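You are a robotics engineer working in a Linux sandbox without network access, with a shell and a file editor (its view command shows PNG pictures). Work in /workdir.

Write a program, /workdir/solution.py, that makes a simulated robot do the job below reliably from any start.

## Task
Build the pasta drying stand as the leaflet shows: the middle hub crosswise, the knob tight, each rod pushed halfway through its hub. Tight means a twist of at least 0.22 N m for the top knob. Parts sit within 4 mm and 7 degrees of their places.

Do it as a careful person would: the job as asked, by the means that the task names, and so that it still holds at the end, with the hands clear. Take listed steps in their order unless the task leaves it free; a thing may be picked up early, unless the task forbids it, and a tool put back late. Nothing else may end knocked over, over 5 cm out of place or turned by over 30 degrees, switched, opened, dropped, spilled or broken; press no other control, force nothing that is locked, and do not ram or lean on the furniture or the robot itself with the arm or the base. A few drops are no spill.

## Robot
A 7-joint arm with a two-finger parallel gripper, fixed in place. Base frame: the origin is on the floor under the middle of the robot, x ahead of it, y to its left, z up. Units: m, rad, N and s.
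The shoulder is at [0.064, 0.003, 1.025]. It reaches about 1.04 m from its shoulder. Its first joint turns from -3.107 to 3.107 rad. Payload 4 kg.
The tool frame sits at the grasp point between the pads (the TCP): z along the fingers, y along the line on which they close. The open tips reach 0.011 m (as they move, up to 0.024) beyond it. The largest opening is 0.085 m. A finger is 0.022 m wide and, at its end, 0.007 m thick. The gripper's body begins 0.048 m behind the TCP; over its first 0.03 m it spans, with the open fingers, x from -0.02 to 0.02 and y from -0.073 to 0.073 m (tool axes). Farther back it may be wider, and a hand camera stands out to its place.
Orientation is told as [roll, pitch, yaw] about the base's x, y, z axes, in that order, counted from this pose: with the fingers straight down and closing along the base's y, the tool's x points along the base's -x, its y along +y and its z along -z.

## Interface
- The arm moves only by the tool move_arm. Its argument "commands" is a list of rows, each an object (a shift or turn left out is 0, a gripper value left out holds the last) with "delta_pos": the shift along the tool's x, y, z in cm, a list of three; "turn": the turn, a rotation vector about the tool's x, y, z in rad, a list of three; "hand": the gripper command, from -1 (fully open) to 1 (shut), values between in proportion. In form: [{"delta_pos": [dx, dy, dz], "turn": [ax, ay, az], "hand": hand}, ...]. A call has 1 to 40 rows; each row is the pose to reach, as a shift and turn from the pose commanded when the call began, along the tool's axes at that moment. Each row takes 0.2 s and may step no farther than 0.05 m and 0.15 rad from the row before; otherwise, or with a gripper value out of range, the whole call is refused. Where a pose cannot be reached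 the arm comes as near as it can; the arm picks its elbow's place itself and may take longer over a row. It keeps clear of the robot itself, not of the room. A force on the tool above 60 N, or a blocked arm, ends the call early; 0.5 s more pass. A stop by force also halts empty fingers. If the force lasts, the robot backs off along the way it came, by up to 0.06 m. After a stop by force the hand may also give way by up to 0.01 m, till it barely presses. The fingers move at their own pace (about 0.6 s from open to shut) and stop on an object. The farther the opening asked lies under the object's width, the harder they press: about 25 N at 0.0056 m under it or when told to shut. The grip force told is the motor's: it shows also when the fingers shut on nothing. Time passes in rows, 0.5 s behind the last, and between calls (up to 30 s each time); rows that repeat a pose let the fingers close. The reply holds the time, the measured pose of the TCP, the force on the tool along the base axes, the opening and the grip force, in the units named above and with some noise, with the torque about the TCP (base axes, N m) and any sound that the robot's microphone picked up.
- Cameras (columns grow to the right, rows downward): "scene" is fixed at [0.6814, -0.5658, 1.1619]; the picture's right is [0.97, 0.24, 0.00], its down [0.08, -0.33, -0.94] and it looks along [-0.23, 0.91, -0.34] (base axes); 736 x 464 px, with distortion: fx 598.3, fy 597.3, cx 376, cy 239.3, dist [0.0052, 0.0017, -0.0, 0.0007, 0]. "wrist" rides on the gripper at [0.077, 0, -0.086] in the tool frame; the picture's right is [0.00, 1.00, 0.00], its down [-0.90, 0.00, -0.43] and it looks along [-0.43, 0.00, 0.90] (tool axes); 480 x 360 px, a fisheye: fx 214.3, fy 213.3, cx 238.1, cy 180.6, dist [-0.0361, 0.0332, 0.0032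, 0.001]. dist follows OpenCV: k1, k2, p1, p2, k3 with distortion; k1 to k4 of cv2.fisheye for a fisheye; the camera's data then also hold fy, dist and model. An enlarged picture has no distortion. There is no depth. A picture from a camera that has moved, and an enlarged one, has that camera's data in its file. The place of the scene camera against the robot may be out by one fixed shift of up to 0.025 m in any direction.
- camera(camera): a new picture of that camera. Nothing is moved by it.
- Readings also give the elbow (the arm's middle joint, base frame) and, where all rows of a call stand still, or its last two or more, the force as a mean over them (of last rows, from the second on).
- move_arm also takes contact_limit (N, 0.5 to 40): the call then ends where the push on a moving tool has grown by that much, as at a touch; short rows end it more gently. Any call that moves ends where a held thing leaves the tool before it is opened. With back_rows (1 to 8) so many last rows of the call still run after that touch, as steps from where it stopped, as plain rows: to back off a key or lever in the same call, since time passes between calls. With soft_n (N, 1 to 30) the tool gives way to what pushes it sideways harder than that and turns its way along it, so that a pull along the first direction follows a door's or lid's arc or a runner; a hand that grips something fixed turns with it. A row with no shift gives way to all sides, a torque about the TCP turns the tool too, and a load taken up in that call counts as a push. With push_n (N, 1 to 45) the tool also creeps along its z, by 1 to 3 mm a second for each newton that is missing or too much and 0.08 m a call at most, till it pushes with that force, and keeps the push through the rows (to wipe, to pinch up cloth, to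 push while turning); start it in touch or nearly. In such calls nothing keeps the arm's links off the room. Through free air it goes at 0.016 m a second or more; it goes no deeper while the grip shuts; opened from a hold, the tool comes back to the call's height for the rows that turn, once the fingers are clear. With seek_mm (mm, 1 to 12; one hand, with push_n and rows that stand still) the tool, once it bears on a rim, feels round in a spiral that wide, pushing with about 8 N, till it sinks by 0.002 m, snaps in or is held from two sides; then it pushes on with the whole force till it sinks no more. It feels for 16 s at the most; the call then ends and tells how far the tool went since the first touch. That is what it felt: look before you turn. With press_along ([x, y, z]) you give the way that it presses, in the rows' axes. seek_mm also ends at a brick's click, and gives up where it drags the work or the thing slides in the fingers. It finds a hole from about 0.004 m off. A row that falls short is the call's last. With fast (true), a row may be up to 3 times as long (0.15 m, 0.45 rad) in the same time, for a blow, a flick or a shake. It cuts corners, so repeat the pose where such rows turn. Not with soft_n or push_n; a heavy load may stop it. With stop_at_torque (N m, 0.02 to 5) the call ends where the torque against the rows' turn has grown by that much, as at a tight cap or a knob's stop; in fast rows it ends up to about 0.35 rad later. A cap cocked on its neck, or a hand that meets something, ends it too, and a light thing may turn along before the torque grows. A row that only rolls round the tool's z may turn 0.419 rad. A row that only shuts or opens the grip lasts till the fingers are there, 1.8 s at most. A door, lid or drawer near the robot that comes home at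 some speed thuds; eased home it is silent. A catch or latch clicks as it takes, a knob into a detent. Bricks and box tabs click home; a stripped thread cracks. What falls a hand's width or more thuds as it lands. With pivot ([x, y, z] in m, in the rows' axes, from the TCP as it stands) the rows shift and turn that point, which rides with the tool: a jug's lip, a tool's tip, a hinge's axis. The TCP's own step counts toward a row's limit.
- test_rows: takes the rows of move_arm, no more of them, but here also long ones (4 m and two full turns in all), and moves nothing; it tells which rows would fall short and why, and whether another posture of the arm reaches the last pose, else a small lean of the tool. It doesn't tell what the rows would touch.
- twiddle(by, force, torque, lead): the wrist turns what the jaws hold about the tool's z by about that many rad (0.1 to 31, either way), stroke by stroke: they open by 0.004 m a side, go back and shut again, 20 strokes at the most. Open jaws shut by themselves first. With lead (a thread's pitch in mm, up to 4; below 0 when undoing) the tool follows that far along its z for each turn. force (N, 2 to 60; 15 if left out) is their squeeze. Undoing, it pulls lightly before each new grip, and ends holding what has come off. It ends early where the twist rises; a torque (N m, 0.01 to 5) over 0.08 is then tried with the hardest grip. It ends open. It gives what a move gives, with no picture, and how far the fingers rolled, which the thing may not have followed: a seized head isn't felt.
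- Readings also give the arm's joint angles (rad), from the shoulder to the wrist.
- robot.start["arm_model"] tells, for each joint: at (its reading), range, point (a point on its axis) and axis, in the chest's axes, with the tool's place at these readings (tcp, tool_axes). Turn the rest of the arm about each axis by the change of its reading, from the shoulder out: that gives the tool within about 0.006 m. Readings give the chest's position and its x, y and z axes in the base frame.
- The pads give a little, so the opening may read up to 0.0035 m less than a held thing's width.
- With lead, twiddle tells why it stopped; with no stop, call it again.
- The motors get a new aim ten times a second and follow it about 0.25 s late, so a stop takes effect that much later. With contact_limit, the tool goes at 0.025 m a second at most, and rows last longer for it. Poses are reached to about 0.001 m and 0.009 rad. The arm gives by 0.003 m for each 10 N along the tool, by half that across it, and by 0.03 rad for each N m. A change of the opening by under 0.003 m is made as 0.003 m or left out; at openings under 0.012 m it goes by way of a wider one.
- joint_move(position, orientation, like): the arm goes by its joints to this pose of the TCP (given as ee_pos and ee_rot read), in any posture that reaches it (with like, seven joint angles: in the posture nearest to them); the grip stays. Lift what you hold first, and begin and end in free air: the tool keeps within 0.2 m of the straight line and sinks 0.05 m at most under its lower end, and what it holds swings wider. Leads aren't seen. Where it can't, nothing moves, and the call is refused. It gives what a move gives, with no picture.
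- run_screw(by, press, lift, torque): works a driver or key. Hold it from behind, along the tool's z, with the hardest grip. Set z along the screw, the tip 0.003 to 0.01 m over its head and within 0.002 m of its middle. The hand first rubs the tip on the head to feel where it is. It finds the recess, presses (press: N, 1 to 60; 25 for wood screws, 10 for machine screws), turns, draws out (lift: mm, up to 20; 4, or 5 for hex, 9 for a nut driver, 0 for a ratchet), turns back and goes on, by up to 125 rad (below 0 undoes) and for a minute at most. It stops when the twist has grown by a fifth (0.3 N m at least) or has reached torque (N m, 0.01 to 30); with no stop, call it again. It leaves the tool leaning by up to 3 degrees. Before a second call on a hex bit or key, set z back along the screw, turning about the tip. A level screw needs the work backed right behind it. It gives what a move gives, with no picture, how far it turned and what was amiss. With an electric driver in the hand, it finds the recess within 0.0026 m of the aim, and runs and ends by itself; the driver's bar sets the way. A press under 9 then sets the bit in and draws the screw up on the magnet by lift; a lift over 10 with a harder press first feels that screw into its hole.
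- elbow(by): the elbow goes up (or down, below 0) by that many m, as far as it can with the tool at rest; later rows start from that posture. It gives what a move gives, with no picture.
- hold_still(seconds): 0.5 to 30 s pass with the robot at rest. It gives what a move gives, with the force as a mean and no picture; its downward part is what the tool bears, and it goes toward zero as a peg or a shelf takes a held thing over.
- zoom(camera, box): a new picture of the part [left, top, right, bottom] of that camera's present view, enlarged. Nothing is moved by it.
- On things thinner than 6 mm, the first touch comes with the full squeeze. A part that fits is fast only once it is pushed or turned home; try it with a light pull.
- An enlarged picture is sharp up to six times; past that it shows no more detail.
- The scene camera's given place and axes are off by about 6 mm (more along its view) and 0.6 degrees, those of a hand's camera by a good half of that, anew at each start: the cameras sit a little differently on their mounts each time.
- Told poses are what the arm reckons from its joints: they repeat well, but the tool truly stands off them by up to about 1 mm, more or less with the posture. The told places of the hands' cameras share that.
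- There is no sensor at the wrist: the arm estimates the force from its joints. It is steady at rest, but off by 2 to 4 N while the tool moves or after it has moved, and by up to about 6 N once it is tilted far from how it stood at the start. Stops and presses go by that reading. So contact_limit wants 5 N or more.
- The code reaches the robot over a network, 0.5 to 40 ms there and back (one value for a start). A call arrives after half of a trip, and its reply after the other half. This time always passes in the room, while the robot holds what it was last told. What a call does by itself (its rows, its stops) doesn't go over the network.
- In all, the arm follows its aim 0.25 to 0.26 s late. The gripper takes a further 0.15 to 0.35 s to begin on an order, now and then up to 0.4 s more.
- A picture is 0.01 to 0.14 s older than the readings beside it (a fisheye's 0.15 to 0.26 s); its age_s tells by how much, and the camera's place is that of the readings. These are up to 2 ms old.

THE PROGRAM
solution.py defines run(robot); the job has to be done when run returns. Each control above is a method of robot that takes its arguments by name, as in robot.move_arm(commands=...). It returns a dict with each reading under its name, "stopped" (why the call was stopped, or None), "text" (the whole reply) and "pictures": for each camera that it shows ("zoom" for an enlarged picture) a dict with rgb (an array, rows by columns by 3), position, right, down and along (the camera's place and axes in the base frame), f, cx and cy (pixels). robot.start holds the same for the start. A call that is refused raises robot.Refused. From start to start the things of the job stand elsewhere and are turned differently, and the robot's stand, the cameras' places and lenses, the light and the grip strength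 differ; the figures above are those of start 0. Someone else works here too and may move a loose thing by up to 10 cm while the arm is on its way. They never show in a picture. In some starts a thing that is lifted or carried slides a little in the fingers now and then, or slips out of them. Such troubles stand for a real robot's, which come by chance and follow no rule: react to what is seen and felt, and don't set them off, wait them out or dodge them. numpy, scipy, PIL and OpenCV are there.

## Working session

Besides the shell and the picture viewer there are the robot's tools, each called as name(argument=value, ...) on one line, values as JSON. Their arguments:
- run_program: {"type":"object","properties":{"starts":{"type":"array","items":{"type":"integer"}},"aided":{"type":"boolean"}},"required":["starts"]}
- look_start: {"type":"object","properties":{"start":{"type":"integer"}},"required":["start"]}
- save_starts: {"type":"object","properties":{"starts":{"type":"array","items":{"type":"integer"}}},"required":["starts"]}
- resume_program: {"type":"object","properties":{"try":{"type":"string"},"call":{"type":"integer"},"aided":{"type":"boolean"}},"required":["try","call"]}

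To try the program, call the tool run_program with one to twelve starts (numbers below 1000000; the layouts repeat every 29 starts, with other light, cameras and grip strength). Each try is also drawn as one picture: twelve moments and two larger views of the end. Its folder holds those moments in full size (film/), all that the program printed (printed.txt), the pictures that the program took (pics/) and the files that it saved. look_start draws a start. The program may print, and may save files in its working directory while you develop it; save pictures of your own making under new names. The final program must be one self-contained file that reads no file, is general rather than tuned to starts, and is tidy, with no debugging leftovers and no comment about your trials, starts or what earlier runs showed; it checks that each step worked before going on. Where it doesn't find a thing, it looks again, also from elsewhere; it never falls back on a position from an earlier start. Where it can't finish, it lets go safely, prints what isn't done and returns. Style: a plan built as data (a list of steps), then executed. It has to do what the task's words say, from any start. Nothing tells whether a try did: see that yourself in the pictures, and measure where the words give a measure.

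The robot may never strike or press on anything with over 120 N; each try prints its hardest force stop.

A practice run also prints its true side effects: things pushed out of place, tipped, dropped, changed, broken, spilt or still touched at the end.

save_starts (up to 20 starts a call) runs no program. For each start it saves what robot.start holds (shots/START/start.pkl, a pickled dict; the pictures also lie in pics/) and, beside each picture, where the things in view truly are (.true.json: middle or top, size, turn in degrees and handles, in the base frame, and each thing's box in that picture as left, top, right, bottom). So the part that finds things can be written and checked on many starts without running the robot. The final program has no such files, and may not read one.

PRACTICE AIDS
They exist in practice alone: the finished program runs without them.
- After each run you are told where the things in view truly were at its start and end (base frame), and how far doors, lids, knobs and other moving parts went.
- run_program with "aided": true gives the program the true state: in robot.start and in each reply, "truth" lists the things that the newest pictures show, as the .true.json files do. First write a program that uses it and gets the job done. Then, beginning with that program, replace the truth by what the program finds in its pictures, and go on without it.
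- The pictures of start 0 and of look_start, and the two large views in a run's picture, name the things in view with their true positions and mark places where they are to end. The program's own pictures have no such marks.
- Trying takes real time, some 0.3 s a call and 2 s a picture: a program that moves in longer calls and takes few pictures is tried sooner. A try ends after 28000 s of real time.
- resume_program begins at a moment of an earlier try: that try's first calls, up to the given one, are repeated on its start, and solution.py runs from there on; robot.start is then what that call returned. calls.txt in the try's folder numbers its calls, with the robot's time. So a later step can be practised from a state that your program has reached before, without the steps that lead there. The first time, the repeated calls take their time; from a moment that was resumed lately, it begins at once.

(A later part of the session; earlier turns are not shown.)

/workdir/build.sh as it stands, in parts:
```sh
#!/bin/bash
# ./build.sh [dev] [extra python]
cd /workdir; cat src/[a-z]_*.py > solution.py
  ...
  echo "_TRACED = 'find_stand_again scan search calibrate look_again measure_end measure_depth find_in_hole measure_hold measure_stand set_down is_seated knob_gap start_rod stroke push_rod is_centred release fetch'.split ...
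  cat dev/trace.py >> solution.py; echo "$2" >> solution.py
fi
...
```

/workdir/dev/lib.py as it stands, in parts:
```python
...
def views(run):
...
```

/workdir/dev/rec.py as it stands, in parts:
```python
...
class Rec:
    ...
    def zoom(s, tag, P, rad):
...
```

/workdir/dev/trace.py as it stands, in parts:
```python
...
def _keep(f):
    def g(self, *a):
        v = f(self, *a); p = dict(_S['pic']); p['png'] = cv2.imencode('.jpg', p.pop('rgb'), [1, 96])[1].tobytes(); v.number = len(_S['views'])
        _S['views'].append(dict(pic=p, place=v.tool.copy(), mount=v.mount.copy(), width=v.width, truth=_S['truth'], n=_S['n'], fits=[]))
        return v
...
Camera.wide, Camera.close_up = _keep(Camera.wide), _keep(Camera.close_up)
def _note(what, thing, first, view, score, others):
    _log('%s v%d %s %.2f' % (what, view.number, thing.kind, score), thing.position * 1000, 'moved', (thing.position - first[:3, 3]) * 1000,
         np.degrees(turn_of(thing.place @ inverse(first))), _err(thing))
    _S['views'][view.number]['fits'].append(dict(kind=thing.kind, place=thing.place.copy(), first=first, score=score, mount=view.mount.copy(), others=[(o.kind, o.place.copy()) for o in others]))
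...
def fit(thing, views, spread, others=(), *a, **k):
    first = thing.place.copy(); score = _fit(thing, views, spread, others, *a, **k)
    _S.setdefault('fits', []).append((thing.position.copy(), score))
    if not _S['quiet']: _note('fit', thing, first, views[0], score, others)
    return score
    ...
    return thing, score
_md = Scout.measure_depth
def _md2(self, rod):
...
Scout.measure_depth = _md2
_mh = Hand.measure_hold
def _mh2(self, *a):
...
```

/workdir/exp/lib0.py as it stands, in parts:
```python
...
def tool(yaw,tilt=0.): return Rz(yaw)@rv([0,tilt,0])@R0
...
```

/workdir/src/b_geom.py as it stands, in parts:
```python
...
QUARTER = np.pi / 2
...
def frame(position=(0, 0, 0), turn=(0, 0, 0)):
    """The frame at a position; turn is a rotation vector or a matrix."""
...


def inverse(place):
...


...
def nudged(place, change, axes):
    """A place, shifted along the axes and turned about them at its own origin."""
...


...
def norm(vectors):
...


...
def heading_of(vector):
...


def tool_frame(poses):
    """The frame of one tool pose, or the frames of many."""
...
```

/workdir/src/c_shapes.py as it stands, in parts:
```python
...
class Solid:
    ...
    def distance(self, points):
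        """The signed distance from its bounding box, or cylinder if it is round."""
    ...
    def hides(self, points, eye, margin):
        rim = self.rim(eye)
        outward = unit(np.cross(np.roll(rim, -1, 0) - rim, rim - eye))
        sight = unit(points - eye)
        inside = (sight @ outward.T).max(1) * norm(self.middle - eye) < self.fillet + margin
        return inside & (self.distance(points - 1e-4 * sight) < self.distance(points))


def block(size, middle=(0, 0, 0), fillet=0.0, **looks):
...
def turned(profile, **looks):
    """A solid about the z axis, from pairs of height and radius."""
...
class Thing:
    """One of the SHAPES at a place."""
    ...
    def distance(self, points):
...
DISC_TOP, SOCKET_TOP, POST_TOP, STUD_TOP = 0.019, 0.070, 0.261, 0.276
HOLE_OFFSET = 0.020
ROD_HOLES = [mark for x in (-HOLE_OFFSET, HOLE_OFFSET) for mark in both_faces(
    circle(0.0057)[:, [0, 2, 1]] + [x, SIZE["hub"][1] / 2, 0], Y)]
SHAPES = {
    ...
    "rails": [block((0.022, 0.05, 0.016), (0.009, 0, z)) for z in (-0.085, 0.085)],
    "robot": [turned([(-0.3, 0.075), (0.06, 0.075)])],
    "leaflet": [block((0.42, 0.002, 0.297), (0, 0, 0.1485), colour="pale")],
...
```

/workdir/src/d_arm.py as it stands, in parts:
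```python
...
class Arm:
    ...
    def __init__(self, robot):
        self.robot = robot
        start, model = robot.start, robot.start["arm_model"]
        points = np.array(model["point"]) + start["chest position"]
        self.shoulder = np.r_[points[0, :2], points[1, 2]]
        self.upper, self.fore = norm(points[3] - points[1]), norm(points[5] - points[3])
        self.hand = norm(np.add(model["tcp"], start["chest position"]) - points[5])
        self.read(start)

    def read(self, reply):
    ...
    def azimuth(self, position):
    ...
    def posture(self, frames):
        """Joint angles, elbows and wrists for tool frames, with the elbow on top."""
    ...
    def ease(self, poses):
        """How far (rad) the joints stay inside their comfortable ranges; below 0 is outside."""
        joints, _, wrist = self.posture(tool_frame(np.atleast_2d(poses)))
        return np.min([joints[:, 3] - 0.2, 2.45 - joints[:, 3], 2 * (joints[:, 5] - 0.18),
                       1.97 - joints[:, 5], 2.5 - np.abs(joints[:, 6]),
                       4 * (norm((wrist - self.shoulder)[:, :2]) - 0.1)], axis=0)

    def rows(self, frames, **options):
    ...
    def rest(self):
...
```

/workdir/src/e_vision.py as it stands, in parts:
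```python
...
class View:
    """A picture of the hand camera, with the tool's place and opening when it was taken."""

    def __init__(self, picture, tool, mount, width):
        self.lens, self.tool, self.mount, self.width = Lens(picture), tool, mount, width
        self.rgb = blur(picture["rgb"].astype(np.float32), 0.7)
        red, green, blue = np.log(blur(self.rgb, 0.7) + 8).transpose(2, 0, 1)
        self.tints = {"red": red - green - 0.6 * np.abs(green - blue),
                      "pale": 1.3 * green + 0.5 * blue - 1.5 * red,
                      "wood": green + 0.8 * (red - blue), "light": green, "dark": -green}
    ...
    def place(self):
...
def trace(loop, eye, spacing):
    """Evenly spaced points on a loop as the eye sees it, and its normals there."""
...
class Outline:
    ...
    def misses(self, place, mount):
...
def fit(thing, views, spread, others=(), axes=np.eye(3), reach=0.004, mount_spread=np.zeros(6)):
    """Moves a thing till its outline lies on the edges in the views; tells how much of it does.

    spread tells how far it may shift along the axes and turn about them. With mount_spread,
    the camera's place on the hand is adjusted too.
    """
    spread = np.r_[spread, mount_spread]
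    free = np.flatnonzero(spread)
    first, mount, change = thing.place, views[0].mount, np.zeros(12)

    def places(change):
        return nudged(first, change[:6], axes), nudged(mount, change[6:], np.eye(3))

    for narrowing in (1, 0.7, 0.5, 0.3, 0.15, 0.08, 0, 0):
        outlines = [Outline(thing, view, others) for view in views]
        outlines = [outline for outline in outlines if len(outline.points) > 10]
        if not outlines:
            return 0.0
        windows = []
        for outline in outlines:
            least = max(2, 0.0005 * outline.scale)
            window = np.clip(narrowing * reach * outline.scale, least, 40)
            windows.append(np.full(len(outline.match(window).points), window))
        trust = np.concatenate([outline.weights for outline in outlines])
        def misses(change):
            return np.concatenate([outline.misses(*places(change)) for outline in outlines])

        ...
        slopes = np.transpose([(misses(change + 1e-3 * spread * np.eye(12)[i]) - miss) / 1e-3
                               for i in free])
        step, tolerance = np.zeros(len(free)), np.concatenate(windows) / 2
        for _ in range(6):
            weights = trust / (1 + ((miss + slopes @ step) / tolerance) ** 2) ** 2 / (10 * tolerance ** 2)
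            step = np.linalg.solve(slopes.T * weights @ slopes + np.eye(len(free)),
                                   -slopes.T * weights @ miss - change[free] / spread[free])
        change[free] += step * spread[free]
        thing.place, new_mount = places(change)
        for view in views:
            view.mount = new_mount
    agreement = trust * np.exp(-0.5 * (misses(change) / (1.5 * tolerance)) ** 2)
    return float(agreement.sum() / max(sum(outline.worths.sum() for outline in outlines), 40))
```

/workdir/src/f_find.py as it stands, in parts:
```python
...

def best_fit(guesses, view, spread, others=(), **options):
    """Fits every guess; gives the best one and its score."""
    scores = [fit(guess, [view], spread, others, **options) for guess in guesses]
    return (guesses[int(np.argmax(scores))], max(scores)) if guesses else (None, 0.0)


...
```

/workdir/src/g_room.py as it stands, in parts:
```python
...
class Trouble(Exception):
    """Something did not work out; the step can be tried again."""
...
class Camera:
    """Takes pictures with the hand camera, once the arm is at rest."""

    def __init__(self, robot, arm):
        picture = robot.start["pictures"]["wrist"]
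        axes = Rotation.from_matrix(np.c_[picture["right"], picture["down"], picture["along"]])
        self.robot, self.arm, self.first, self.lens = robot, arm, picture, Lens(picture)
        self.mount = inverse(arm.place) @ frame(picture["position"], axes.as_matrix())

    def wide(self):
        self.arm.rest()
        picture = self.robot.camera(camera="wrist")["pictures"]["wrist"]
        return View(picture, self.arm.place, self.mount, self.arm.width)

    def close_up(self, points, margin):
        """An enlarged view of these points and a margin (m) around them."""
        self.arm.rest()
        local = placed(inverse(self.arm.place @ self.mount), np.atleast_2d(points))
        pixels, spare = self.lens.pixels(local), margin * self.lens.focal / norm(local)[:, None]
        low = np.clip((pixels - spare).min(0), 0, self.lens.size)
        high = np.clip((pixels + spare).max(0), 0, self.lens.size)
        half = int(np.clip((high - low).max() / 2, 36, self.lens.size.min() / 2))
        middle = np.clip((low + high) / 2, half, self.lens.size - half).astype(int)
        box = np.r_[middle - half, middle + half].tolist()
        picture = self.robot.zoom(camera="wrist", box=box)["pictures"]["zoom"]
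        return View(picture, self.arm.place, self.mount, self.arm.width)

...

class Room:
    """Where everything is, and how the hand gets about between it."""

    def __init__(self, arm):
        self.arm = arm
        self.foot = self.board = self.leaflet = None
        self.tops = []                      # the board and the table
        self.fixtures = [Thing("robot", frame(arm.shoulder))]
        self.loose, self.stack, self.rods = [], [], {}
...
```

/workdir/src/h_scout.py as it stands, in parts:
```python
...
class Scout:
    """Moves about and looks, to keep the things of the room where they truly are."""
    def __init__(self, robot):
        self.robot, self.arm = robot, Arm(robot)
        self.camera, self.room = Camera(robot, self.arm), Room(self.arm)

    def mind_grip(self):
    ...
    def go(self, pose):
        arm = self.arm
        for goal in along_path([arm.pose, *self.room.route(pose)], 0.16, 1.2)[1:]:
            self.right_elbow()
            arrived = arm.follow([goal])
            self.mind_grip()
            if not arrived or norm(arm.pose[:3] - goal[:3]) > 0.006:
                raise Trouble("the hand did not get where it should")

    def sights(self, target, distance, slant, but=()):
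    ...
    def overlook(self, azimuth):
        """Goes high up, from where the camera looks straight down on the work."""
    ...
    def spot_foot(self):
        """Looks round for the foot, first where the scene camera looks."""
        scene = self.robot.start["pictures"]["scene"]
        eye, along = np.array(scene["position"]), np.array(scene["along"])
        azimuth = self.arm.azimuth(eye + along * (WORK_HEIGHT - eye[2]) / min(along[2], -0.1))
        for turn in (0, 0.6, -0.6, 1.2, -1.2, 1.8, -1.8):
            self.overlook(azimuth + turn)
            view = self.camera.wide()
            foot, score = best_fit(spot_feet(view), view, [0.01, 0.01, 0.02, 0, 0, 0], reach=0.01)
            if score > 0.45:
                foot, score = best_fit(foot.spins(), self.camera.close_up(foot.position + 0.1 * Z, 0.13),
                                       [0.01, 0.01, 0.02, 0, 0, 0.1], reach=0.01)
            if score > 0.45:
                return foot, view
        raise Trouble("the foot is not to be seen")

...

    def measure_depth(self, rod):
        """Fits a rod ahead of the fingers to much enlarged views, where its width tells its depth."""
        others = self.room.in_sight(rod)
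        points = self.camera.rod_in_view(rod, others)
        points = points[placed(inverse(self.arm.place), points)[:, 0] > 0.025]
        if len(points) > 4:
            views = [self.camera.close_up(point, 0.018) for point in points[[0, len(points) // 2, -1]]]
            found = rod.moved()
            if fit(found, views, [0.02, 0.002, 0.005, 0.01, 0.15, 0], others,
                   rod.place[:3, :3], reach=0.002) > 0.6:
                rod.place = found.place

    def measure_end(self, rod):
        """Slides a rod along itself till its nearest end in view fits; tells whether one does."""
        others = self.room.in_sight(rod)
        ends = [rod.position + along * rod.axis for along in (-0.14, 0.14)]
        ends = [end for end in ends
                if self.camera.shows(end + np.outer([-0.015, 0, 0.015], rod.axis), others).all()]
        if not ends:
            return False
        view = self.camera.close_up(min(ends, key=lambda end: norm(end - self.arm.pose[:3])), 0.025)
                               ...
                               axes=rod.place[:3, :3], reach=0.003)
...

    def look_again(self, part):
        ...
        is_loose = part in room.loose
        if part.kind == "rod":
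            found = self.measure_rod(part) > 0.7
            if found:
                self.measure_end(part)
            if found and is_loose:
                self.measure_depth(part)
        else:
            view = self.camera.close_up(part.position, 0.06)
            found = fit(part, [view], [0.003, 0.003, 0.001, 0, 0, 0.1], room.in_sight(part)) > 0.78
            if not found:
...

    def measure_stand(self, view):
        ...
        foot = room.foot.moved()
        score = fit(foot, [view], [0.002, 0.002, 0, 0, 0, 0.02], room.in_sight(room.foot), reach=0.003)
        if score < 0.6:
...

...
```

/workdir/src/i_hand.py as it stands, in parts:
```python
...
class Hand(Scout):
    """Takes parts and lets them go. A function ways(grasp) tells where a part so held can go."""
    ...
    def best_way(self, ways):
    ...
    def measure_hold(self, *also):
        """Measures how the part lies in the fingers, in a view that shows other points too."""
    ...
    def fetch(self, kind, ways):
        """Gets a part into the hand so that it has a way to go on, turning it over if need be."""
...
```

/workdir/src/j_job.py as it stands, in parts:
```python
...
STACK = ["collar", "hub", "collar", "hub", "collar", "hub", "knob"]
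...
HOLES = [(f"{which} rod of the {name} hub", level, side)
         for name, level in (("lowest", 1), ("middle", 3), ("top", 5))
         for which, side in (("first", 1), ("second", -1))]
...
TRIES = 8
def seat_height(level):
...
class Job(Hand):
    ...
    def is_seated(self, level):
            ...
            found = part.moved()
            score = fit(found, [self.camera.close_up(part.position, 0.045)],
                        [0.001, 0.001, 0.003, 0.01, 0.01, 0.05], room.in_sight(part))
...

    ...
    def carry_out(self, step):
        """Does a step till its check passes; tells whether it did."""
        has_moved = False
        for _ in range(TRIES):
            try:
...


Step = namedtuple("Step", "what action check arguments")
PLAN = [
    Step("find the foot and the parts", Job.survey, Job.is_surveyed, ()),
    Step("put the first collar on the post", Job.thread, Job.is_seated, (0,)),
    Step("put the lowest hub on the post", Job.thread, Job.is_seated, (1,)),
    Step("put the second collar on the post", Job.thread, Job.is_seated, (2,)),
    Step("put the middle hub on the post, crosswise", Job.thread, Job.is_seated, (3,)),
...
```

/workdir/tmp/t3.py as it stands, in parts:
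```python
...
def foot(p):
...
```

```bash
cd /workdir && cp -r src tmp/src_bak3 && python3 - <<'E'
import re
def sub(f,a,b,n=1):
    s=open(f).read(); assert s.count(a)>=1,(f,a); 
    if n==1: assert s.count(a)==1,(f,a,s.count(a))
    open(f,'w').write(s.replace(a,b))
# mast
sub('src/c_shapes.py','HOLE_OFFSET = 0.020\n','HOLE_OFFSET = 0.020\nMAST = np.array([-0.102, 0.144, 0.15])  # the robot\'s own pole, from its shoulder\n')
sub('src/c_shapes.py','''"robot": [turned([(-0.3, 0.075), (0.06, 0.075)])],''','''"robot": [turned([(-0.3, 0.075), (0.06, 0.075)]), block((0.05, 0.05, 0.9), MAST, 0.025)],''')
sub('src/c_shapes.py','''        return inside & (self.distance(points - 1e-4 * sight) < self.distance(points))''','''        gaps = self.distance(points)
        return inside & (self.distance(points - 1e-4 * sight) < gaps) | (gaps < -0.001)''')
sub('src/d_arm.py','''        self.read(start)
''','''        self.barred = []                    # poses that the arm has failed to reach
        self.read(start)
''')
sub('src/d_arm.py','''        joints, _, wrist = self.posture(tool_frame(np.atleast_2d(poses)))
        return np.min([joints[:, 3] - 0.2, 2.45 - joints[:, 3], 2 * (joints[:, 5] - 0.18),
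                       1.97 - joints[:, 5], 2.5 - np.abs(joints[:, 6]),
                       4 * (norm((wrist - self.shoulder)[:, :2]) - 0.1)], axis=0)
''','''        poses = np.atleast_2d(poses)
        joints, _, wrist = self.posture(tool_frame(poses))
        from_barred = [norm((poses - pose) * np.repeat([30, 3], 3)) - 1 for pose in self.barred]
        return np.min([joints[:, 3] - 0.2, 2.45 - joints[:, 3], 2 * (joints[:, 5] - 0.18),
                       1.97 - joints[:, 5], 2.5 - np.abs(joints[:, 6]),
                       4 * (norm((wrist - self.shoulder)[:, :2]) - 0.1),
                       heading_of(MAST) - 0.45 - joints[:, 0], *from_barred], axis=0)
''')
sub('src/h_scout.py','''> 0.006:
                raise Trouble("the hand did''','''> 0.006:
                arm.barred.append(goal)
                raise Trouble("the hand did''')
sub('src/j_job.py','''        has_moved = False
        for _ in range(TRIES):''','''        has_moved, self.arm.barred = False, []
        for _ in range(TRIES):''')
# fit with several cameras
sub('src/e_vision.py','''    first, mount, change = thing.place, views[0].mount, np.zeros(12)

    def places(change):
        return nudged(first, change[:6], axes), nudged(mount, change[6:], np.eye(3))
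''','''    first, change = thing.place, np.zeros(12)
    mounts = {view: view.mount for view in np.atleast_1d(views)}

    def places(change, view):
        return nudged(first, change[:6], axes), nudged(mounts[view], change[6:], np.eye(3))
''')
sub('src/e_vision.py','''for view in views]
        outlines = [outline''','''for view in mounts]
        outlines = [outline''')
sub('src/e_vision.py','''outline.misses(*places(change)) for outline in outlines])''','''outline.misses(*places(change, outline.view))
                                   for outline in outlines])''')
sub('src/e_vision.py','''        thing.place, new_mount = places(change)
        for view in views:
            view.mount = new_mount
''','''        for view in mounts:
            thing.place, view.mount = places(change, view)
''')
sub('src/e_vision.py','''    """Moves a thing till its outline lies on the edges in the views; tells how much of it does.''','''    """Moves a thing till its outline lies on the edges in a view or more; tells how much does.''')
sub('src/e_vision.py','''"""A picture of the hand camera, with the tool's place and opening when it was taken."""''','''"""A picture, with the tool's place and opening and the camera's place against the tool."""''')
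sub('src/f_find.py','''def best_fit(guesses, view, spread''','''def best_fit(guesses, views, spread''')
sub('src/f_find.py','''fit(guess, [view], spread''','''fit(guess, views, spread''')
sub('src/g_room.py','''    """Takes pictures with the hand camera, once the arm is at rest."""

    def __init__(self, robot, arm):
        picture = robot.start["pictures"]["wrist"]''','''    """Takes pictures with the hand camera, once the arm is at rest."""

    name = "wrist"

    def __init__(self, robot, arm):
        picture = robot.start["pictures"][self.name]''')
sub('src/g_room.py','''camera(camera="wrist")["pictures"]["wrist"]''','''camera(camera=self.name)["pictures"][self.name]''')
sub('src/g_room.py','''zoom(camera="wrist",''','''zoom(camera=self.name,''')
sub('src/g_room.py','''class Room:''','''class SceneCamera(Camera):
    """The fixed camera, which sees from the side what the hand camera sees only from above."""

    name = "scene"

    @property
    def mount(self):
        return inverse(self.arm.place) @ self.place

    @mount.setter
    def mount(self, mount):
        self.place = self.arm.place @ mount


class Room:''')
sub('src/h_scout.py','''        self.camera, self.room = Camera(robot, self.arm), Room(self.arm)
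''','''        self.camera, self.scene = Camera(robot, self.arm), SceneCamera(robot, self.arm)
        self.room = Room(self.arm)
''')
sub('src/h_scout.py','''        scene = self.robot.start["pictures"]["scene"]
        eye, along = np.array(scene["position"]), np.array(scene["along"])
''','''        eye, along = self.scene.place[:3, 3], self.scene.place[:3, 2]
''')
s=open('src/h_scout.py').read()
a=s.index('    def measure_depth'); b=s.index('    def measure_end'); s=s[:a]+s[b:]
s=s.replace('''            if found and is_loose:
                self.measure_depth(part)
''','').replace('fit(part, [view],','fit(part, view,').replace('fit(foot, [view],','fit(foot, view,')
open('src/h_scout.py','w').write(s)
sub('src/i_hand.py','''        if part.kind == "rod":
            self.measure_depth(part)
            room.hold = inverse(arm.place) @ part.place
''','')
sub('src/i_hand.py','fit(guess, [view],','fit(guess, view,')
sub('src/j_job.py','fit(found, [self.camera.close_up(part.position, 0.045)],','fit(found, self.camera.close_up(part.position, 0.045),')
# dev
s=open('dev/trace.py').read()
a=s.index('_md = Scout.measure_depth'); b=s.index('_mh = Hand.measure_hold'); s=s[:a]+s[b:]
s=s.replace("def _note(what, thing, first, view, score, others):\n","def _note(what, thing, first, view, score, others):\n    view = np.atleast_1d(view)[-1]\n").replace("_note('fit', thing, first, views[0], score","_note('fit', thing, first, views, score")
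s=s.replace("dict(pic=p, place","dict(name=self.name, pic=p, place")
open('dev/trace.py','w').write(s)
sub('build.sh',' measure_depth','')
E
cat > tmp/probe1.py <<'E'
def _probe(self):
    room, arm = self.room, self.arm
    self.scene.close_up(room.foot.corners, 0.05)
    self.overlook(arm.azimuth(room.foot.position))
    self.scene.close_up(room.foot.corners, 0.05)
    room.stack = [Thing(k, room.foot.place @ frame(seat_height(i) * Z, (i // 2) * QUARTER * Z)) for i, k in enumerate(STACK)]
    for _, level, side in HOLES[::2]:
        ways = partial(self.entries, level, side)
        self.fetch("rod", ways)
        way = self.best_way(ways)
        for pose in way.poses[:2]:
            self.go(pose); self.measure_hold()
            self.scene.close_up(room.held.corners, 0.03)
            _S['views'][-1]['rod'] = room.held.place.copy(); _S['views'][-1]['foot'] = room.foot.place.copy()
PLAN[1:-1] = [Step("probe", _probe, lambda self: True, ())]
E
./build.sh dev "$(cat tmp/probe1.py)"; sed -n 1,200p dev/fake.py | head -80
```

```text
1881 solution.py
# kinematic dry run of the planner on the true layouts
import sys, json, pickle, time
exec(open('/workdir/dev/lib.py').read())
exec(open('/workdir/dev/kin.py').read())
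class Fake:
    class Refused(Exception): pass
    def __init__(s, n):
        s.start = pickle.load(open(f'/workdir/shots/{n}/start.pkl','rb')); s.arm = Arm(s); s.place = s.arm.place; s.width = 0.085; s.rows = 0; s.job = None
        s.K = Kin(s.start); s.q = s.K.ik(s.place, s.arm.joints); s.q3 = 0; s.short = 0; s.swings = []; s.lim = 9
    def reply(s, stopped=None):
        return {'ee_pos': s.place[:3,3], 'ee_rot': Rotation.from_matrix(s.place[:3,:3] @ READING_ZERO).as_euler('xyz'), 'grip_width': s.width, 'joint angles': s.q.copy(), 'stopped': stopped}
    def move_arm(s, commands, **k):
        base = s.place; prev = np.eye(4)
        for c in commands:
            st = frame(np.array(c.get('delta_pos', [0,0,0]))/100, c.get('turn', [0,0,0])); d = inverse(prev) @ st
            assert norm(d[:3,3]) <= 0.05 and norm(turn_of(d)) <= 0.15, d
            q = s.K.ik(base @ prev @ frame(d[:3,3]/2, turn_of(d)/2), s.q, 2); q = s.K.ik(base @ st, q, 2); prev = st
            m = np.minimum(q - s.K.lim[:,0], s.K.lim[:,1] - q)
            if s.swings: s.lim = min(s.lim, m.min()); s.q3 = max(s.q3, abs(q[2]))
            if m.min() < -0.03: s.short += 1; print('  short', q, tool_pose(base@st)); break
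            s.q = q; s.place = base @ st; s.rows += 1
            if 'hand' in c: s.width = (1 - c['hand']) * 0.0425 or s.job.next_width
        return s.reply()
    def hold_still(s, seconds): return s.reply()
    def joint_move(s, position, orientation, like):
        s.place = frame(position, Rotation.from_euler('xyz', orientation).as_matrix() @ READING_ZERO); q = s.K.ik(s.place, like, 6)
        d = max(norm(placed(s.K.fk(x)[0], [[0,0,0],[.16,0,0],[-.12,0,0]]) - placed(s.place, [[0,0,0],[.16,0,0],[-.12,0,0]])).max() for x in np.linspace(s.q, q, 7)[1:])
        s.swings.append('%.1f:%d/%d' % (s.q[2], 1000*d, 1000*min(9, s.job.room.gap() if s.job.room.foot else 9))); s.q = q
        return s.reply()
    def elbow(s, by):
        top = s.arm.posture(s.place[None])[1][0][2]; s.nel += 1
        for _ in range(80):
            F, pts, axs = s.K.fk(s.q)
            if pts[3][2] > top - 0.006: break
            J = np.vstack([np.cross(axs, F[:3,3]-pts).T, axs.T]); n = np.linalg.svd(J)[2][-1]
            q = max((s.K.ik(s.place, s.q + k*n, 1) for k in (0.05, -0.05)), key=lambda q: s.K.fk(q)[1][3][2])
            if s.K.fk(q)[1][3][2] < pts[3][2]: break
            s.q = q
        return s.reply()
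    nel = 0
    def twiddle(s, **k): return s.reply('torque')
class Dry(Job):
    def find_stand(s):
        r = s.room; T = s.T; s.overlook(0.8)
        r.foot = true_things(T, 'foot')[0]; yaw = heading_of(r.foot.place[:3,0]); yaw += round((s.arm.azimuth(r.foot.position) - yaw) / QUARTER) * QUARTER
        r.foot.place = frame(r.foot.position, yaw*Z)
        rods = true_things(T, 'rod'); u = toward(-np.pi/4); c = np.mean([x.position for x in rods], 0)
        b = c - 0.27*u; b[2] = 0.752; r.board = Thing('board', frame(b, -np.pi/4*Z)); r.tops = [r.board, Thing('table', r.board.place)]
        v = toward(np.pi/4); l = b + 0.165*v + LEAF*u; l[2] = 0.7455
        r.leaflet = Thing('leaflet', frame(l, -np.pi/4*Z) @ frame(turn=-0.523*X))
        tops, r.tops = r.tops, []
        for turn, lean, above in CALIBRATION:
            pose = s.camera.pose_for(r.foot.position + POST_TOP * Z, 0.17, s.arm.azimuth(r.foot.position) + turn, lean, above)
            if s.arm.ease(pose)[0] > 0: s.go(pose)
        r.tops = tops; s.n = 0; s.scan = lambda: None
        lengthwise = [placed(r.board.place, [x, 0, 0]) for x in (-0.25, 0, 0.25)]
        for spot in sorted(lengthwise, key=lambda spot: norm(spot - s.arm.pose[:3])): next(s.sights(spot, 0.42, 0, r.in_sight()))
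        r.loose = [t for t in true_things(T) if t.kind in ('collar','hub','knob')] + [Thing('rod', rod_frame(x.position, v)) for x in rods]
    def search(s, kinds): pass
    def look_again(s, part): return True
    def close_on(s, g):
        s.next_width = g.width; s.out.append('%s[%d,%d,w%d,d%d%s]' % (g.part.kind[0], np.degrees(g.pose[3]), np.degrees(g.pose[5]), g.width*1000, round(norm(g.hold[:3,3])*1000), '')); Job.close_on(s, g)
    def measure_hold(s, *a): pass
    def measure_stand(s, v): pass
    def measure_hub(s, level): return s.room.stack[level].moved()
    def measure_end(s, rod): return True
    def knob_gap(s): return 0
    def set_down(s, *a): s.out.append('SETDOWN'); Job.set_down(s, *a)
    def is_seated(s, level):
        next(s.sights(s.room.stack[level].position, 0.2, 0.6, s.room.in_sight())); return True
    def release(s, **k):
        s.out.append('>(%d,%d,%d)' % tuple(np.degrees(s.arm.pose[3:]))); return Job.release(s, **k)
TRIES = 2; LEAF = 0.0; QUIET = 1
PLAN = [p._replace(check=getattr(Dry, p.check.__name__)) for p in PLAN]
if __name__ == '__main__':
  for n in map(int, sys.argv[1:]):
    f = Fake(n); j = f.job = Dry(f); j.out = []; j.T = json.load(open(f'/workdir/shots/{n}/pics/000_scene.true.json'))['things']; t = time.time()
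    ok = all(j.carry_out(step) or print('FAILED', step.what) for step in PLAN)
    print(n, ok, f.rows, '%.0fs' % (time.time() - t), 'q3 %.2f lim %.2f short %d el %d' % (f.q3, f.lim, f.short, f.nel), ' '.join(f.swings[1:]), '' if QUIET else ' '.join(j.out).replace(' >', '>') if len(sys.argv) < 5 or not ok else (len(j.out), j.out.count('SETDOWN'), [o for o in j.out if o[0]=='r' and ',25,' not in o and ',26,' not in o or o[0]=='>' and ',0,' not in o]), flush=True)
```

run_program(starts=[100,122,126,118,143,12,11,20], aided=true)

```text
start 100: the program ran to its end; ended at 139 s after 110 calls; force stops 0; side effects: none; picture: runs/024_start100/film.png
truly, at the start (base frame, m): marble foot middle [0.417, 0.555, 0.89], turned -36.0 degrees; collar middle [0.231, 0.57, 0.77], turned 125.0 degrees; hub middle [0.108, 0.637, 0.766], turned -40.0 degrees; collar middle [0.268, 0.523, 0.77], turned -43.0 degrees; hub middle [0.207, 0.712, 0.766], turned 113.0 degrees; collar middle [0.242, 0.64, 0.77], turned -47.0 degrees; hub middle [0.239, 0.796, 0.766], turned 163.0 degrees; drying rod middle [0.509, 0.383, 0.771], turned -45.0 degrees; drying rod middle [0.535, 0.357, 0.771], turned -45.0 degrees; drying rod middle [0.561, 0.331, 0.771], turned -45.0 degrees; drying rod middle [0.587, 0.304, 0.771], turned -45.0 degrees; drying rod middle [0.613, 0.278, 0.771], turned -45.0 degrees; drying rod middle [0.639, 0.252, 0.771], turned -45.0 degrees; top knob middle [0.256, 0.464, 0.769], turned 112.0 degrees
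truly, at the end (base frame, m): marble foot middle [0.417, 0.555, 0.89], turned -36.0 degrees; collar middle [0.231, 0.57, 0.77], turned 125.0 degrees; hub middle [0.108, 0.637, 0.766], turned -40.0 degrees; collar middle [0.268, 0.523, 0.77], turned -43.0 degrees; hub middle [0.207, 0.712, 0.766], turned 113.0 degrees; collar middle [0.242, 0.64, 0.77], turned -47.0 degrees; hub middle [0.239, 0.796, 0.766], turned 163.0 degrees; drying rod middle [0.509, 0.383, 0.771], turned -45.0 degrees; drying rod middle [0.535, 0.357, 0.771], turned -45.0 degrees; drying rod middle [0.561, 0.331, 0.771], turned -45.0 degrees; drying rod middle [0.587, 0.304, 0.771], turned -45.0 degrees; drying rod middle [0.613, 0.278, 0.771], turned -45.0 degrees; drying rod middle [0.639, 0.252, 0.771], turned -45.0 degrees; top knob middle [0.256, 0.464, 0.769], turned 112.0 degrees
The stand is built.

start 122: the program ran to its end; ended at 148 s after 120 calls; force stops 0; side effects: none; picture: runs/024_start122/film.png
truly, at the start (base frame, m): marble foot middle [0.482, 0.235, 0.89], turned 137.0 degrees; collar middle [0.323, 0.281, 0.77], turned -62.0 degrees; hub middle [0.152, 0.385, 0.766], turned -40.0 degrees; collar middle [0.345, 0.175, 0.77], turned -88.0 degrees; hub middle [0.216, 0.449, 0.766], turned -46.0 degrees; collar middle [0.337, 0.566, 0.77], turned 166.0 degrees; hub middle [0.166, 0.537, 0.766], turned -91.0 degrees; drying rod middle [0.554, 0.132, 0.771], turned -45.0 degrees; drying rod middle [0.58, 0.106, 0.771], turned -45.0 degrees; drying rod middle [0.606, 0.08, 0.771], turned -45.0 degrees; drying rod middle [0.632, 0.054, 0.771], turned -45.0 degrees; drying rod middle [0.658, 0.028, 0.771], turned -45.0 degrees; drying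 rod middle [0.684, 0.001, 0.771], turned -45.0 degrees; top knob middle [0.382, 0.089, 0.769], turned 146.0 degrees; pasta board middle [0.428, 0.258, 0.756], turned -45.0 degrees; pasta stand leaflet middle [0.611, 0.441, 0.873], turned -45.0 degrees
truly, at the end (base frame, m): marble foot middle [0.482, 0.235, 0.89], turned 137.0 degrees; collar middle [0.323, 0.281, 0.77], turned -62.0 degrees; hub middle [0.152, 0.385, 0.766], turned -40.0 degrees; collar middle [0.345, 0.175, 0.77], turned -88.0 degrees; hub middle [0.216, 0.449, 0.766], turned -46.0 degrees; collar middle [0.337, 0.566, 0.77], turned 166.0 degrees; hub middle [0.166, 0.537, 0.766], turned -91.0 degrees; drying rod middle [0.554, 0.133, 0.771], turned -45.0 degrees; drying rod middle [0.58, 0.106, 0.771], turned -45.0 degrees; drying rod middle [0.606, 0.08, 0.771], turned -45.0 degrees; drying rod middle [0.632, 0.054, 0.771], turned -45.0 degrees; drying rod middle [0.658, 0.028, 0.771], turned -45.0 degrees; drying rod middle [0.684, 0.001, 0.771], turned -45.0 degrees; top knob middle [0.382, 0.089, 0.769], turned 146.0 degrees; pasta board middle [0.428, 0.258, 0.756], turned -45.0 degrees
The stand is built.

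start 126: the program ran to its end; ended at 159 s after 125 calls; force stops 0; side effects: none; picture: runs/024_start126/film.png
truly, at the start (base frame, m): marble foot middle [0.327, 0.515, 0.89], turned 46.0 degrees; collar middle [0.289, 0.392, 0.77], turned 155.0 degrees; hub middle [0.081, 0.527, 0.766], turned -40.0 degrees; collar middle [0.26, 0.616, 0.77], turned -159.0 degrees; hub middle [0.145, 0.59, 0.766], turned -46.0 degrees; collar middle [0.537, 0.388, 0.77], turned -100.0 degrees; hub middle [0.16, 0.701, 0.766], turned 22.0 degrees; drying rod middle [0.483, 0.274, 0.771], turned -45.0 degrees; drying rod middle [0.509, 0.247, 0.771], turned -45.0 degrees; drying rod middle [0.535, 0.221, 0.771], turned -45.0 degrees; drying rod middle [0.561, 0.195, 0.771], turned -45.0 degrees; drying rod middle [0.588, 0.169, 0.771], turned -45.0 degrees; drying rod middle [0.614, 0.143, 0.771], turned -45.0 degrees; top knob middle [0.184, 0.39, 0.769], turned 160.0 degrees; pasta board middle [0.357, 0.4, 0.756], turned -45.0 degrees; pasta stand leaflet middle [0.54, 0.582, 0.873], turned -45.0 degrees
truly, at the end (base frame, m): marble foot middle [0.327, 0.515, 0.89], turned 46.0 degrees; collar middle [0.289, 0.392, 0.77], turned 155.0 degrees; hub middle [0.081, 0.527, 0.766], turned -40.0 degrees; collar middle [0.26, 0.616, 0.77], turned -159.0 degrees; hub middle [0.145, 0.59, 0.766], turned -46.0 degrees; collar middle [0.537, 0.388, 0.77], turned -100.0 degrees; hub middle [0.16, 0.701, 0.766], turned 22.0 degrees; drying rod middle [0.482, 0.274, 0.771], turned -45.0 degrees; drying rod middle [0.509, 0.247, 0.771], turned -45.0 degrees; drying rod middle [0.535, 0.221, 0.771], turned -45.0 degrees; drying rod middle [0.561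, 0.195, 0.771], turned -45.0 degrees; drying rod middle [0.588, 0.169, 0.771], turned -45.0 degrees; drying rod middle [0.614, 0.143, 0.771], turned -45.0 degrees; top knob middle [0.184, 0.39, 0.769], turned 160.0 degrees; pasta board middle [0.357, 0.4, 0.756], turned -45.0 degrees
The stand is built.

start 118: the program ran to its end; ended at 453 s after 378 calls; force stops 0; side effects: none; picture: runs/024_start118/film.png
truly, at the start (base frame, m): marble foot middle [0.466, 0.326, 0.89], turned -134.0 degrees; collar middle [0.275, 0.561, 0.77], turned 28.0 degrees; hub middle [0.137, 0.466, 0.766], turned -40.0 degrees; collar middle [0.175, 0.378, 0.77], turned 43.0 degrees; hub middle [0.201, 0.529, 0.766], turned -46.0 degrees; collar middle [0.334, 0.551, 0.77], turned -25.0 degrees; hub middle [0.219, 0.621, 0.766], turned 9.0 degrees; drying rod middle [0.537, 0.21, 0.771], turned -45.0 degrees; drying rod middle [0.563, 0.184, 0.771], turned -45.0 degrees; drying rod middle [0.589, 0.157, 0.771], turned -45.0 degrees; drying rod middle [0.615, 0.131, 0.771], turned -45.0 degrees; drying rod middle [0.641, 0.104, 0.771], turned -45.0 degrees; drying rod middle [0.667, 0.078, 0.771], turned -45.0 degrees; top knob middle [0.279, 0.271, 0.769], turned 106.0 degrees; pasta board middle [0.412, 0.337, 0.756], turned -45.0 degrees
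truly, at the end (base frame, m): marble foot middle [0.466, 0.326, 0.89], turned -134.0 degrees; collar middle [0.275, 0.561, 0.77], turned 28.0 degrees; hub middle [0.137, 0.466, 0.766], turned -40.0 degrees; collar middle [0.175, 0.378, 0.77], turned 43.0 degrees; hub middle [0.201, 0.529, 0.766], turned -46.0 degrees; collar middle [0.334, 0.551, 0.77], turned -25.0 degrees; hub middle [0.219, 0.621, 0.766], turned 9.0 degrees; drying rod middle [0.537, 0.209, 0.771], turned -45.0 degrees; drying rod middle [0.563, 0.184, 0.771], turned -45.0 degrees; drying rod middle [0.589, 0.157, 0.771], turned -45.0 degrees; drying rod middle [0.615, 0.131, 0.771], turned -45.0 degrees; drying rod middle [0.641, 0.104, 0.771], turned -45.0 degrees; drying rod middle [0.667, 0.078, 0.771], turned -45.0 degrees; top knob middle [0.279, 0.271, 0.769], turned 106.0 degrees; pasta board middle [0.412, 0.337, 0.756], turned -45.0 degrees
The stand is built.

start 143: the program ran to its end; ended at 158 s after 114 calls; force stops 0; side effects: none; picture: runs/024_start143/film.png
truly, at the start (base frame, m): marble foot middle [0.29, 0.339, 0.89], turned -50.0 degrees; collar middle [0.078, 0.684, 0.77], turned 35.0 degrees; hub middle [0.064, 0.532, 0.766], turned -40.0 degrees; collar middle [0.093, 0.581, 0.77], turned -108.0 degrees; hub middle [0.285, 0.596, 0.766], turned 85.0 degrees; collar middle [-0.014, 0.584, 0.77], turned -173.0 degrees; hub middle [0.237, 0.691, 0.766], turned 167.0 degrees; drying rod middle [0.467, 0.281, 0.771], turned -45.0 degrees; drying rod middle [0.494, 0.255, 0.771], turned -45.0 degrees; drying rod middle [0.52, 0.229, 0.771], turned -45.0 degrees; drying rod middle [0.546, 0.203, 0.771], turned -45.0 degrees; drying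 rod middle [0.573, 0.177, 0.771], turned -45.0 degrees; drying rod middle [0.599, 0.151, 0.771], turned -45.0 degrees; top knob middle [0.146, 0.389, 0.769], turned 163.0 degrees; pasta board middle [0.341, 0.407, 0.756], turned -45.0 degrees
truly, at the end (base frame, m): marble foot middle [0.29, 0.339, 0.89], turned -50.0 degrees; collar middle [0.078, 0.684, 0.77], turned 35.0 degrees; hub middle [0.064, 0.532, 0.766], turned -40.0 degrees; collar middle [0.093, 0.581, 0.77], turned -108.0 degrees; hub middle [0.285, 0.596, 0.766], turned 85.0 degrees; collar middle [-0.014, 0.584, 0.77], turned -173.0 degrees; hub middle [0.237, 0.691, 0.766], turned 167.0 degrees; drying rod middle [0.467, 0.28, 0.771], turned -45.0 degrees; drying rod middle [0.494, 0.255, 0.771], turned -45.0 degrees; drying rod middle [0.52, 0.229, 0.771], turned -45.0 degrees; drying rod middle [0.546, 0.203, 0.771], turned -45.0 degrees; drying rod middle [0.573, 0.177, 0.771], turned -45.0 degrees; drying rod middle [0.599, 0.151, 0.771], turned -45.0 degrees; top knob middle [0.146, 0.389, 0.769], turned 163.0 degrees; pasta board middle [0.341, 0.407, 0.756], turned -45.0 degrees
The stand is built.

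start 12: the program ran to its end; ended at 158 s after 128 calls; force stops 0; side effects: none; picture: runs/024_start12/film.png
truly, at the start (base frame, m): marble foot middle [0.454, 0.451, 0.89], turned 138.0 degrees; collar middle [0.273, 0.434, 0.77], turned -132.0 degrees; hub middle [0.223, 0.527, 0.766], turned -40.0 degrees; collar middle [0.15, 0.569, 0.77], turned -180.0 degrees; hub middle [0.349, 0.622, 0.766], turned -20.0 degrees; collar middle [0.647, 0.366, 0.77], turned -155.0 degrees; hub middle [0.395, 0.686, 0.766], turned -28.0 degrees; drying rod middle [0.624, 0.274, 0.771], turned -45.0 degrees; drying rod middle [0.651, 0.247, 0.771], turned -45.0 degrees; drying rod middle [0.677, 0.221, 0.771], turned -45.0 degrees; drying rod middle [0.703, 0.195, 0.771], turned -45.0 degrees; drying rod middle [0.729, 0.169, 0.771], turned -45.0 degrees; drying rod middle [0.755, 0.143, 0.771], turned -45.0 degrees; top knob middle [0.374, 0.357, 0.769], turned -148.0 degrees; pasta board middle [0.499, 0.4, 0.756], turned -45.0 degrees
truly, at the end (base frame, m): marble foot middle [0.454, 0.451, 0.89], turned 138.0 degrees; collar middle [0.273, 0.434, 0.77], turned -132.0 degrees; hub middle [0.223, 0.527, 0.766], turned -40.0 degrees; collar middle [0.15, 0.569, 0.77], turned 180.0 degrees; hub middle [0.349, 0.622, 0.766], turned -20.0 degrees; collar middle [0.647, 0.366, 0.77], turned -155.0 degrees; hub middle [0.395, 0.686, 0.766], turned -28.0 degrees; drying rod middle [0.624, 0.272, 0.771], turned -45.0 degrees; drying rod middle [0.651, 0.247, 0.771], turned -45.0 degrees; drying rod middle [0.677, 0.221, 0.771], turned -45.0 degrees; drying rod middle [0.703, 0.195, 0.771], turned -45.0 degrees; drying rod middle [0.729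, 0.169, 0.771], turned -45.0 degrees; drying rod middle [0.755, 0.143, 0.771], turned -45.0 degrees; top knob middle [0.374, 0.357, 0.769], turned -148.0 degrees
The stand is built.

start 11: the program ran to its end; ended at 424 s after 358 calls; force stops 0; side effects: none; picture: runs/024_start11/film.png
truly, at the start (base frame, m): marble foot middle [0.349, 0.434, 0.89], turned -135.0 degrees; collar middle [0.325, 0.765, 0.77], turned 83.0 degrees; hub middle [0.161, 0.585, 0.766], turned -40.0 degrees; collar middle [0.13, 0.66, 0.77], turned -18.0 degrees; hub middle [0.225, 0.648, 0.766], turned -46.0 degrees; collar middle [0.301, 0.547, 0.77], turned -84.0 degrees; hub middle [0.177, 0.73, 0.766], turned 52.0 degrees; drying rod middle [0.561, 0.329, 0.771], turned -45.0 degrees; drying rod middle [0.587, 0.302, 0.771], turned -45.0 degrees; drying rod middle [0.613, 0.276, 0.771], turned -45.0 degrees; drying rod middle [0.639, 0.25, 0.771], turned -45.0 degrees; drying rod middle [0.665, 0.223, 0.771], turned -45.0 degrees; drying rod middle [0.691, 0.197, 0.771], turned -45.0 degrees; top knob middle [0.41, 0.287, 0.769], turned -149.0 degrees
truly, at the end (base frame, m): marble foot middle [0.349, 0.434, 0.89], turned -135.0 degrees; collar middle [0.325, 0.765, 0.77], turned 83.0 degrees; hub middle [0.161, 0.585, 0.766], turned -40.0 degrees; collar middle [0.13, 0.66, 0.77], turned -18.0 degrees; hub middle [0.225, 0.648, 0.766], turned -46.0 degrees; collar middle [0.301, 0.547, 0.77], turned -84.0 degrees; hub middle [0.177, 0.73, 0.766], turned 52.0 degrees; drying rod middle [0.562, 0.33, 0.771], turned -45.0 degrees; drying rod middle [0.587, 0.302, 0.771], turned -45.0 degrees; drying rod middle [0.613, 0.276, 0.771],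 turned -45.0 degrees; drying rod middle [0.639, 0.25, 0.771], turned -45.0 degrees; drying rod middle [0.665, 0.223, 0.771], turned -45.0 degrees; drying rod middle [0.691, 0.197, 0.771], turned -45.0 degrees; top knob middle [0.41, 0.287, 0.769], turned -149.0 degrees
The stand is built.

start 20: the program ran to its end; ended at 166 s after 133 calls; force stops 0; side effects: pasta rod1 is still touched; picture: runs/024_start20/film.png
truly, at the start (base frame, m): marble foot middle [0.373, 0.431, 0.89], turned 101.0 degrees; collar middle [0.263, 0.277, 0.77], turned -29.0 degrees; hub middle [0.046, 0.562, 0.766], turned -40.0 degrees; collar middle [0.064, 0.67, 0.77], turned 132.0 degrees; hub middle [0.11, 0.626, 0.766], turned -46.0 degrees; collar middle [0.186, 0.752, 0.77], turned 169.0 degrees; hub middle [0.233, 0.694, 0.766], turned 40.0 degrees; drying rod middle [0.448, 0.309, 0.771], turned -45.0 degrees; drying rod middle [0.474, 0.283, 0.771], turned -45.0 degrees; drying rod middle [0.5, 0.257, 0.771], turned -45.0 degrees; drying rod middle [0.526, 0.231, 0.771], turned -45.0 degrees; drying rod middle [0.552, 0.204, 0.771], turned -45.0 degrees; drying rod middle [0.578, 0.178, 0.771], turned -45.0 degrees; top knob middle [0.165, 0.419, 0.769], turned -125.0 degrees
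truly, at the end (base frame, m): marble foot middle [0.373, 0.431, 0.89], turned 101.0 degrees; collar middle [0.263, 0.277, 0.77], turned -29.0 degrees; hub middle [0.046, 0.562, 0.766], turned -40.0 degrees; collar middle [0.064, 0.67, 0.77], turned 132.0 degrees; hub middle [0.11, 0.626, 0.766], turned -46.0 degrees; collar middle [0.186, 0.752, 0.77], turned 169.0 degrees; hub middle [0.233, 0.694, 0.766], turned 40.0 degrees; drying rod middle [0.204, 0.376, 0.998], turned -78.0 degrees; drying rod middle [0.474, 0.283, 0.771], turned -45.0 degrees; drying rod middle [0.5, 0.257, 0.771], turned -45.0 degrees; drying rod middle [0.526, 0.231, 0.771], turned -45.0 degrees; drying rod middle [0.552, 0.204, 0.771], turned -45.0 degrees; drying rod middle [0.578, 0.178, 0.771], turned -45.0 degrees; top knob middle [0.165, 0.419, 0.769], turned -125.0 degrees; pasta board middle [0.322, 0.435, 0.756], turned -45.0 degrees; pasta stand leaflet middle [0.505, 0.618, 0.873], turned -45.0 degrees
draw the hand clear: there is no place to put the part
draw the hand clear: there is no place to put the part
draw the hand clear: there is no place to put the part
draw the hand clear: there is no place to put the part
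draw the hand clear: there is no place to put the part
draw the hand clear: there is no place to put the part
draw the hand clear: there is no place to put the part
draw the hand clear: there is no place to put the part
draw the hand clear: there is no place to put the part
draw the hand clear: there is no place to put the part
draw the hand clear: there is no place to put the part
draw the hand clear: there is no place to put the part
draw the hand clear: there is no place to put the part
draw the hand clear: there is no place to put the part
draw the hand clear: there is no place to put the part
draw the hand clear: there is no place to put the part
Not done: draw the hand clear
```

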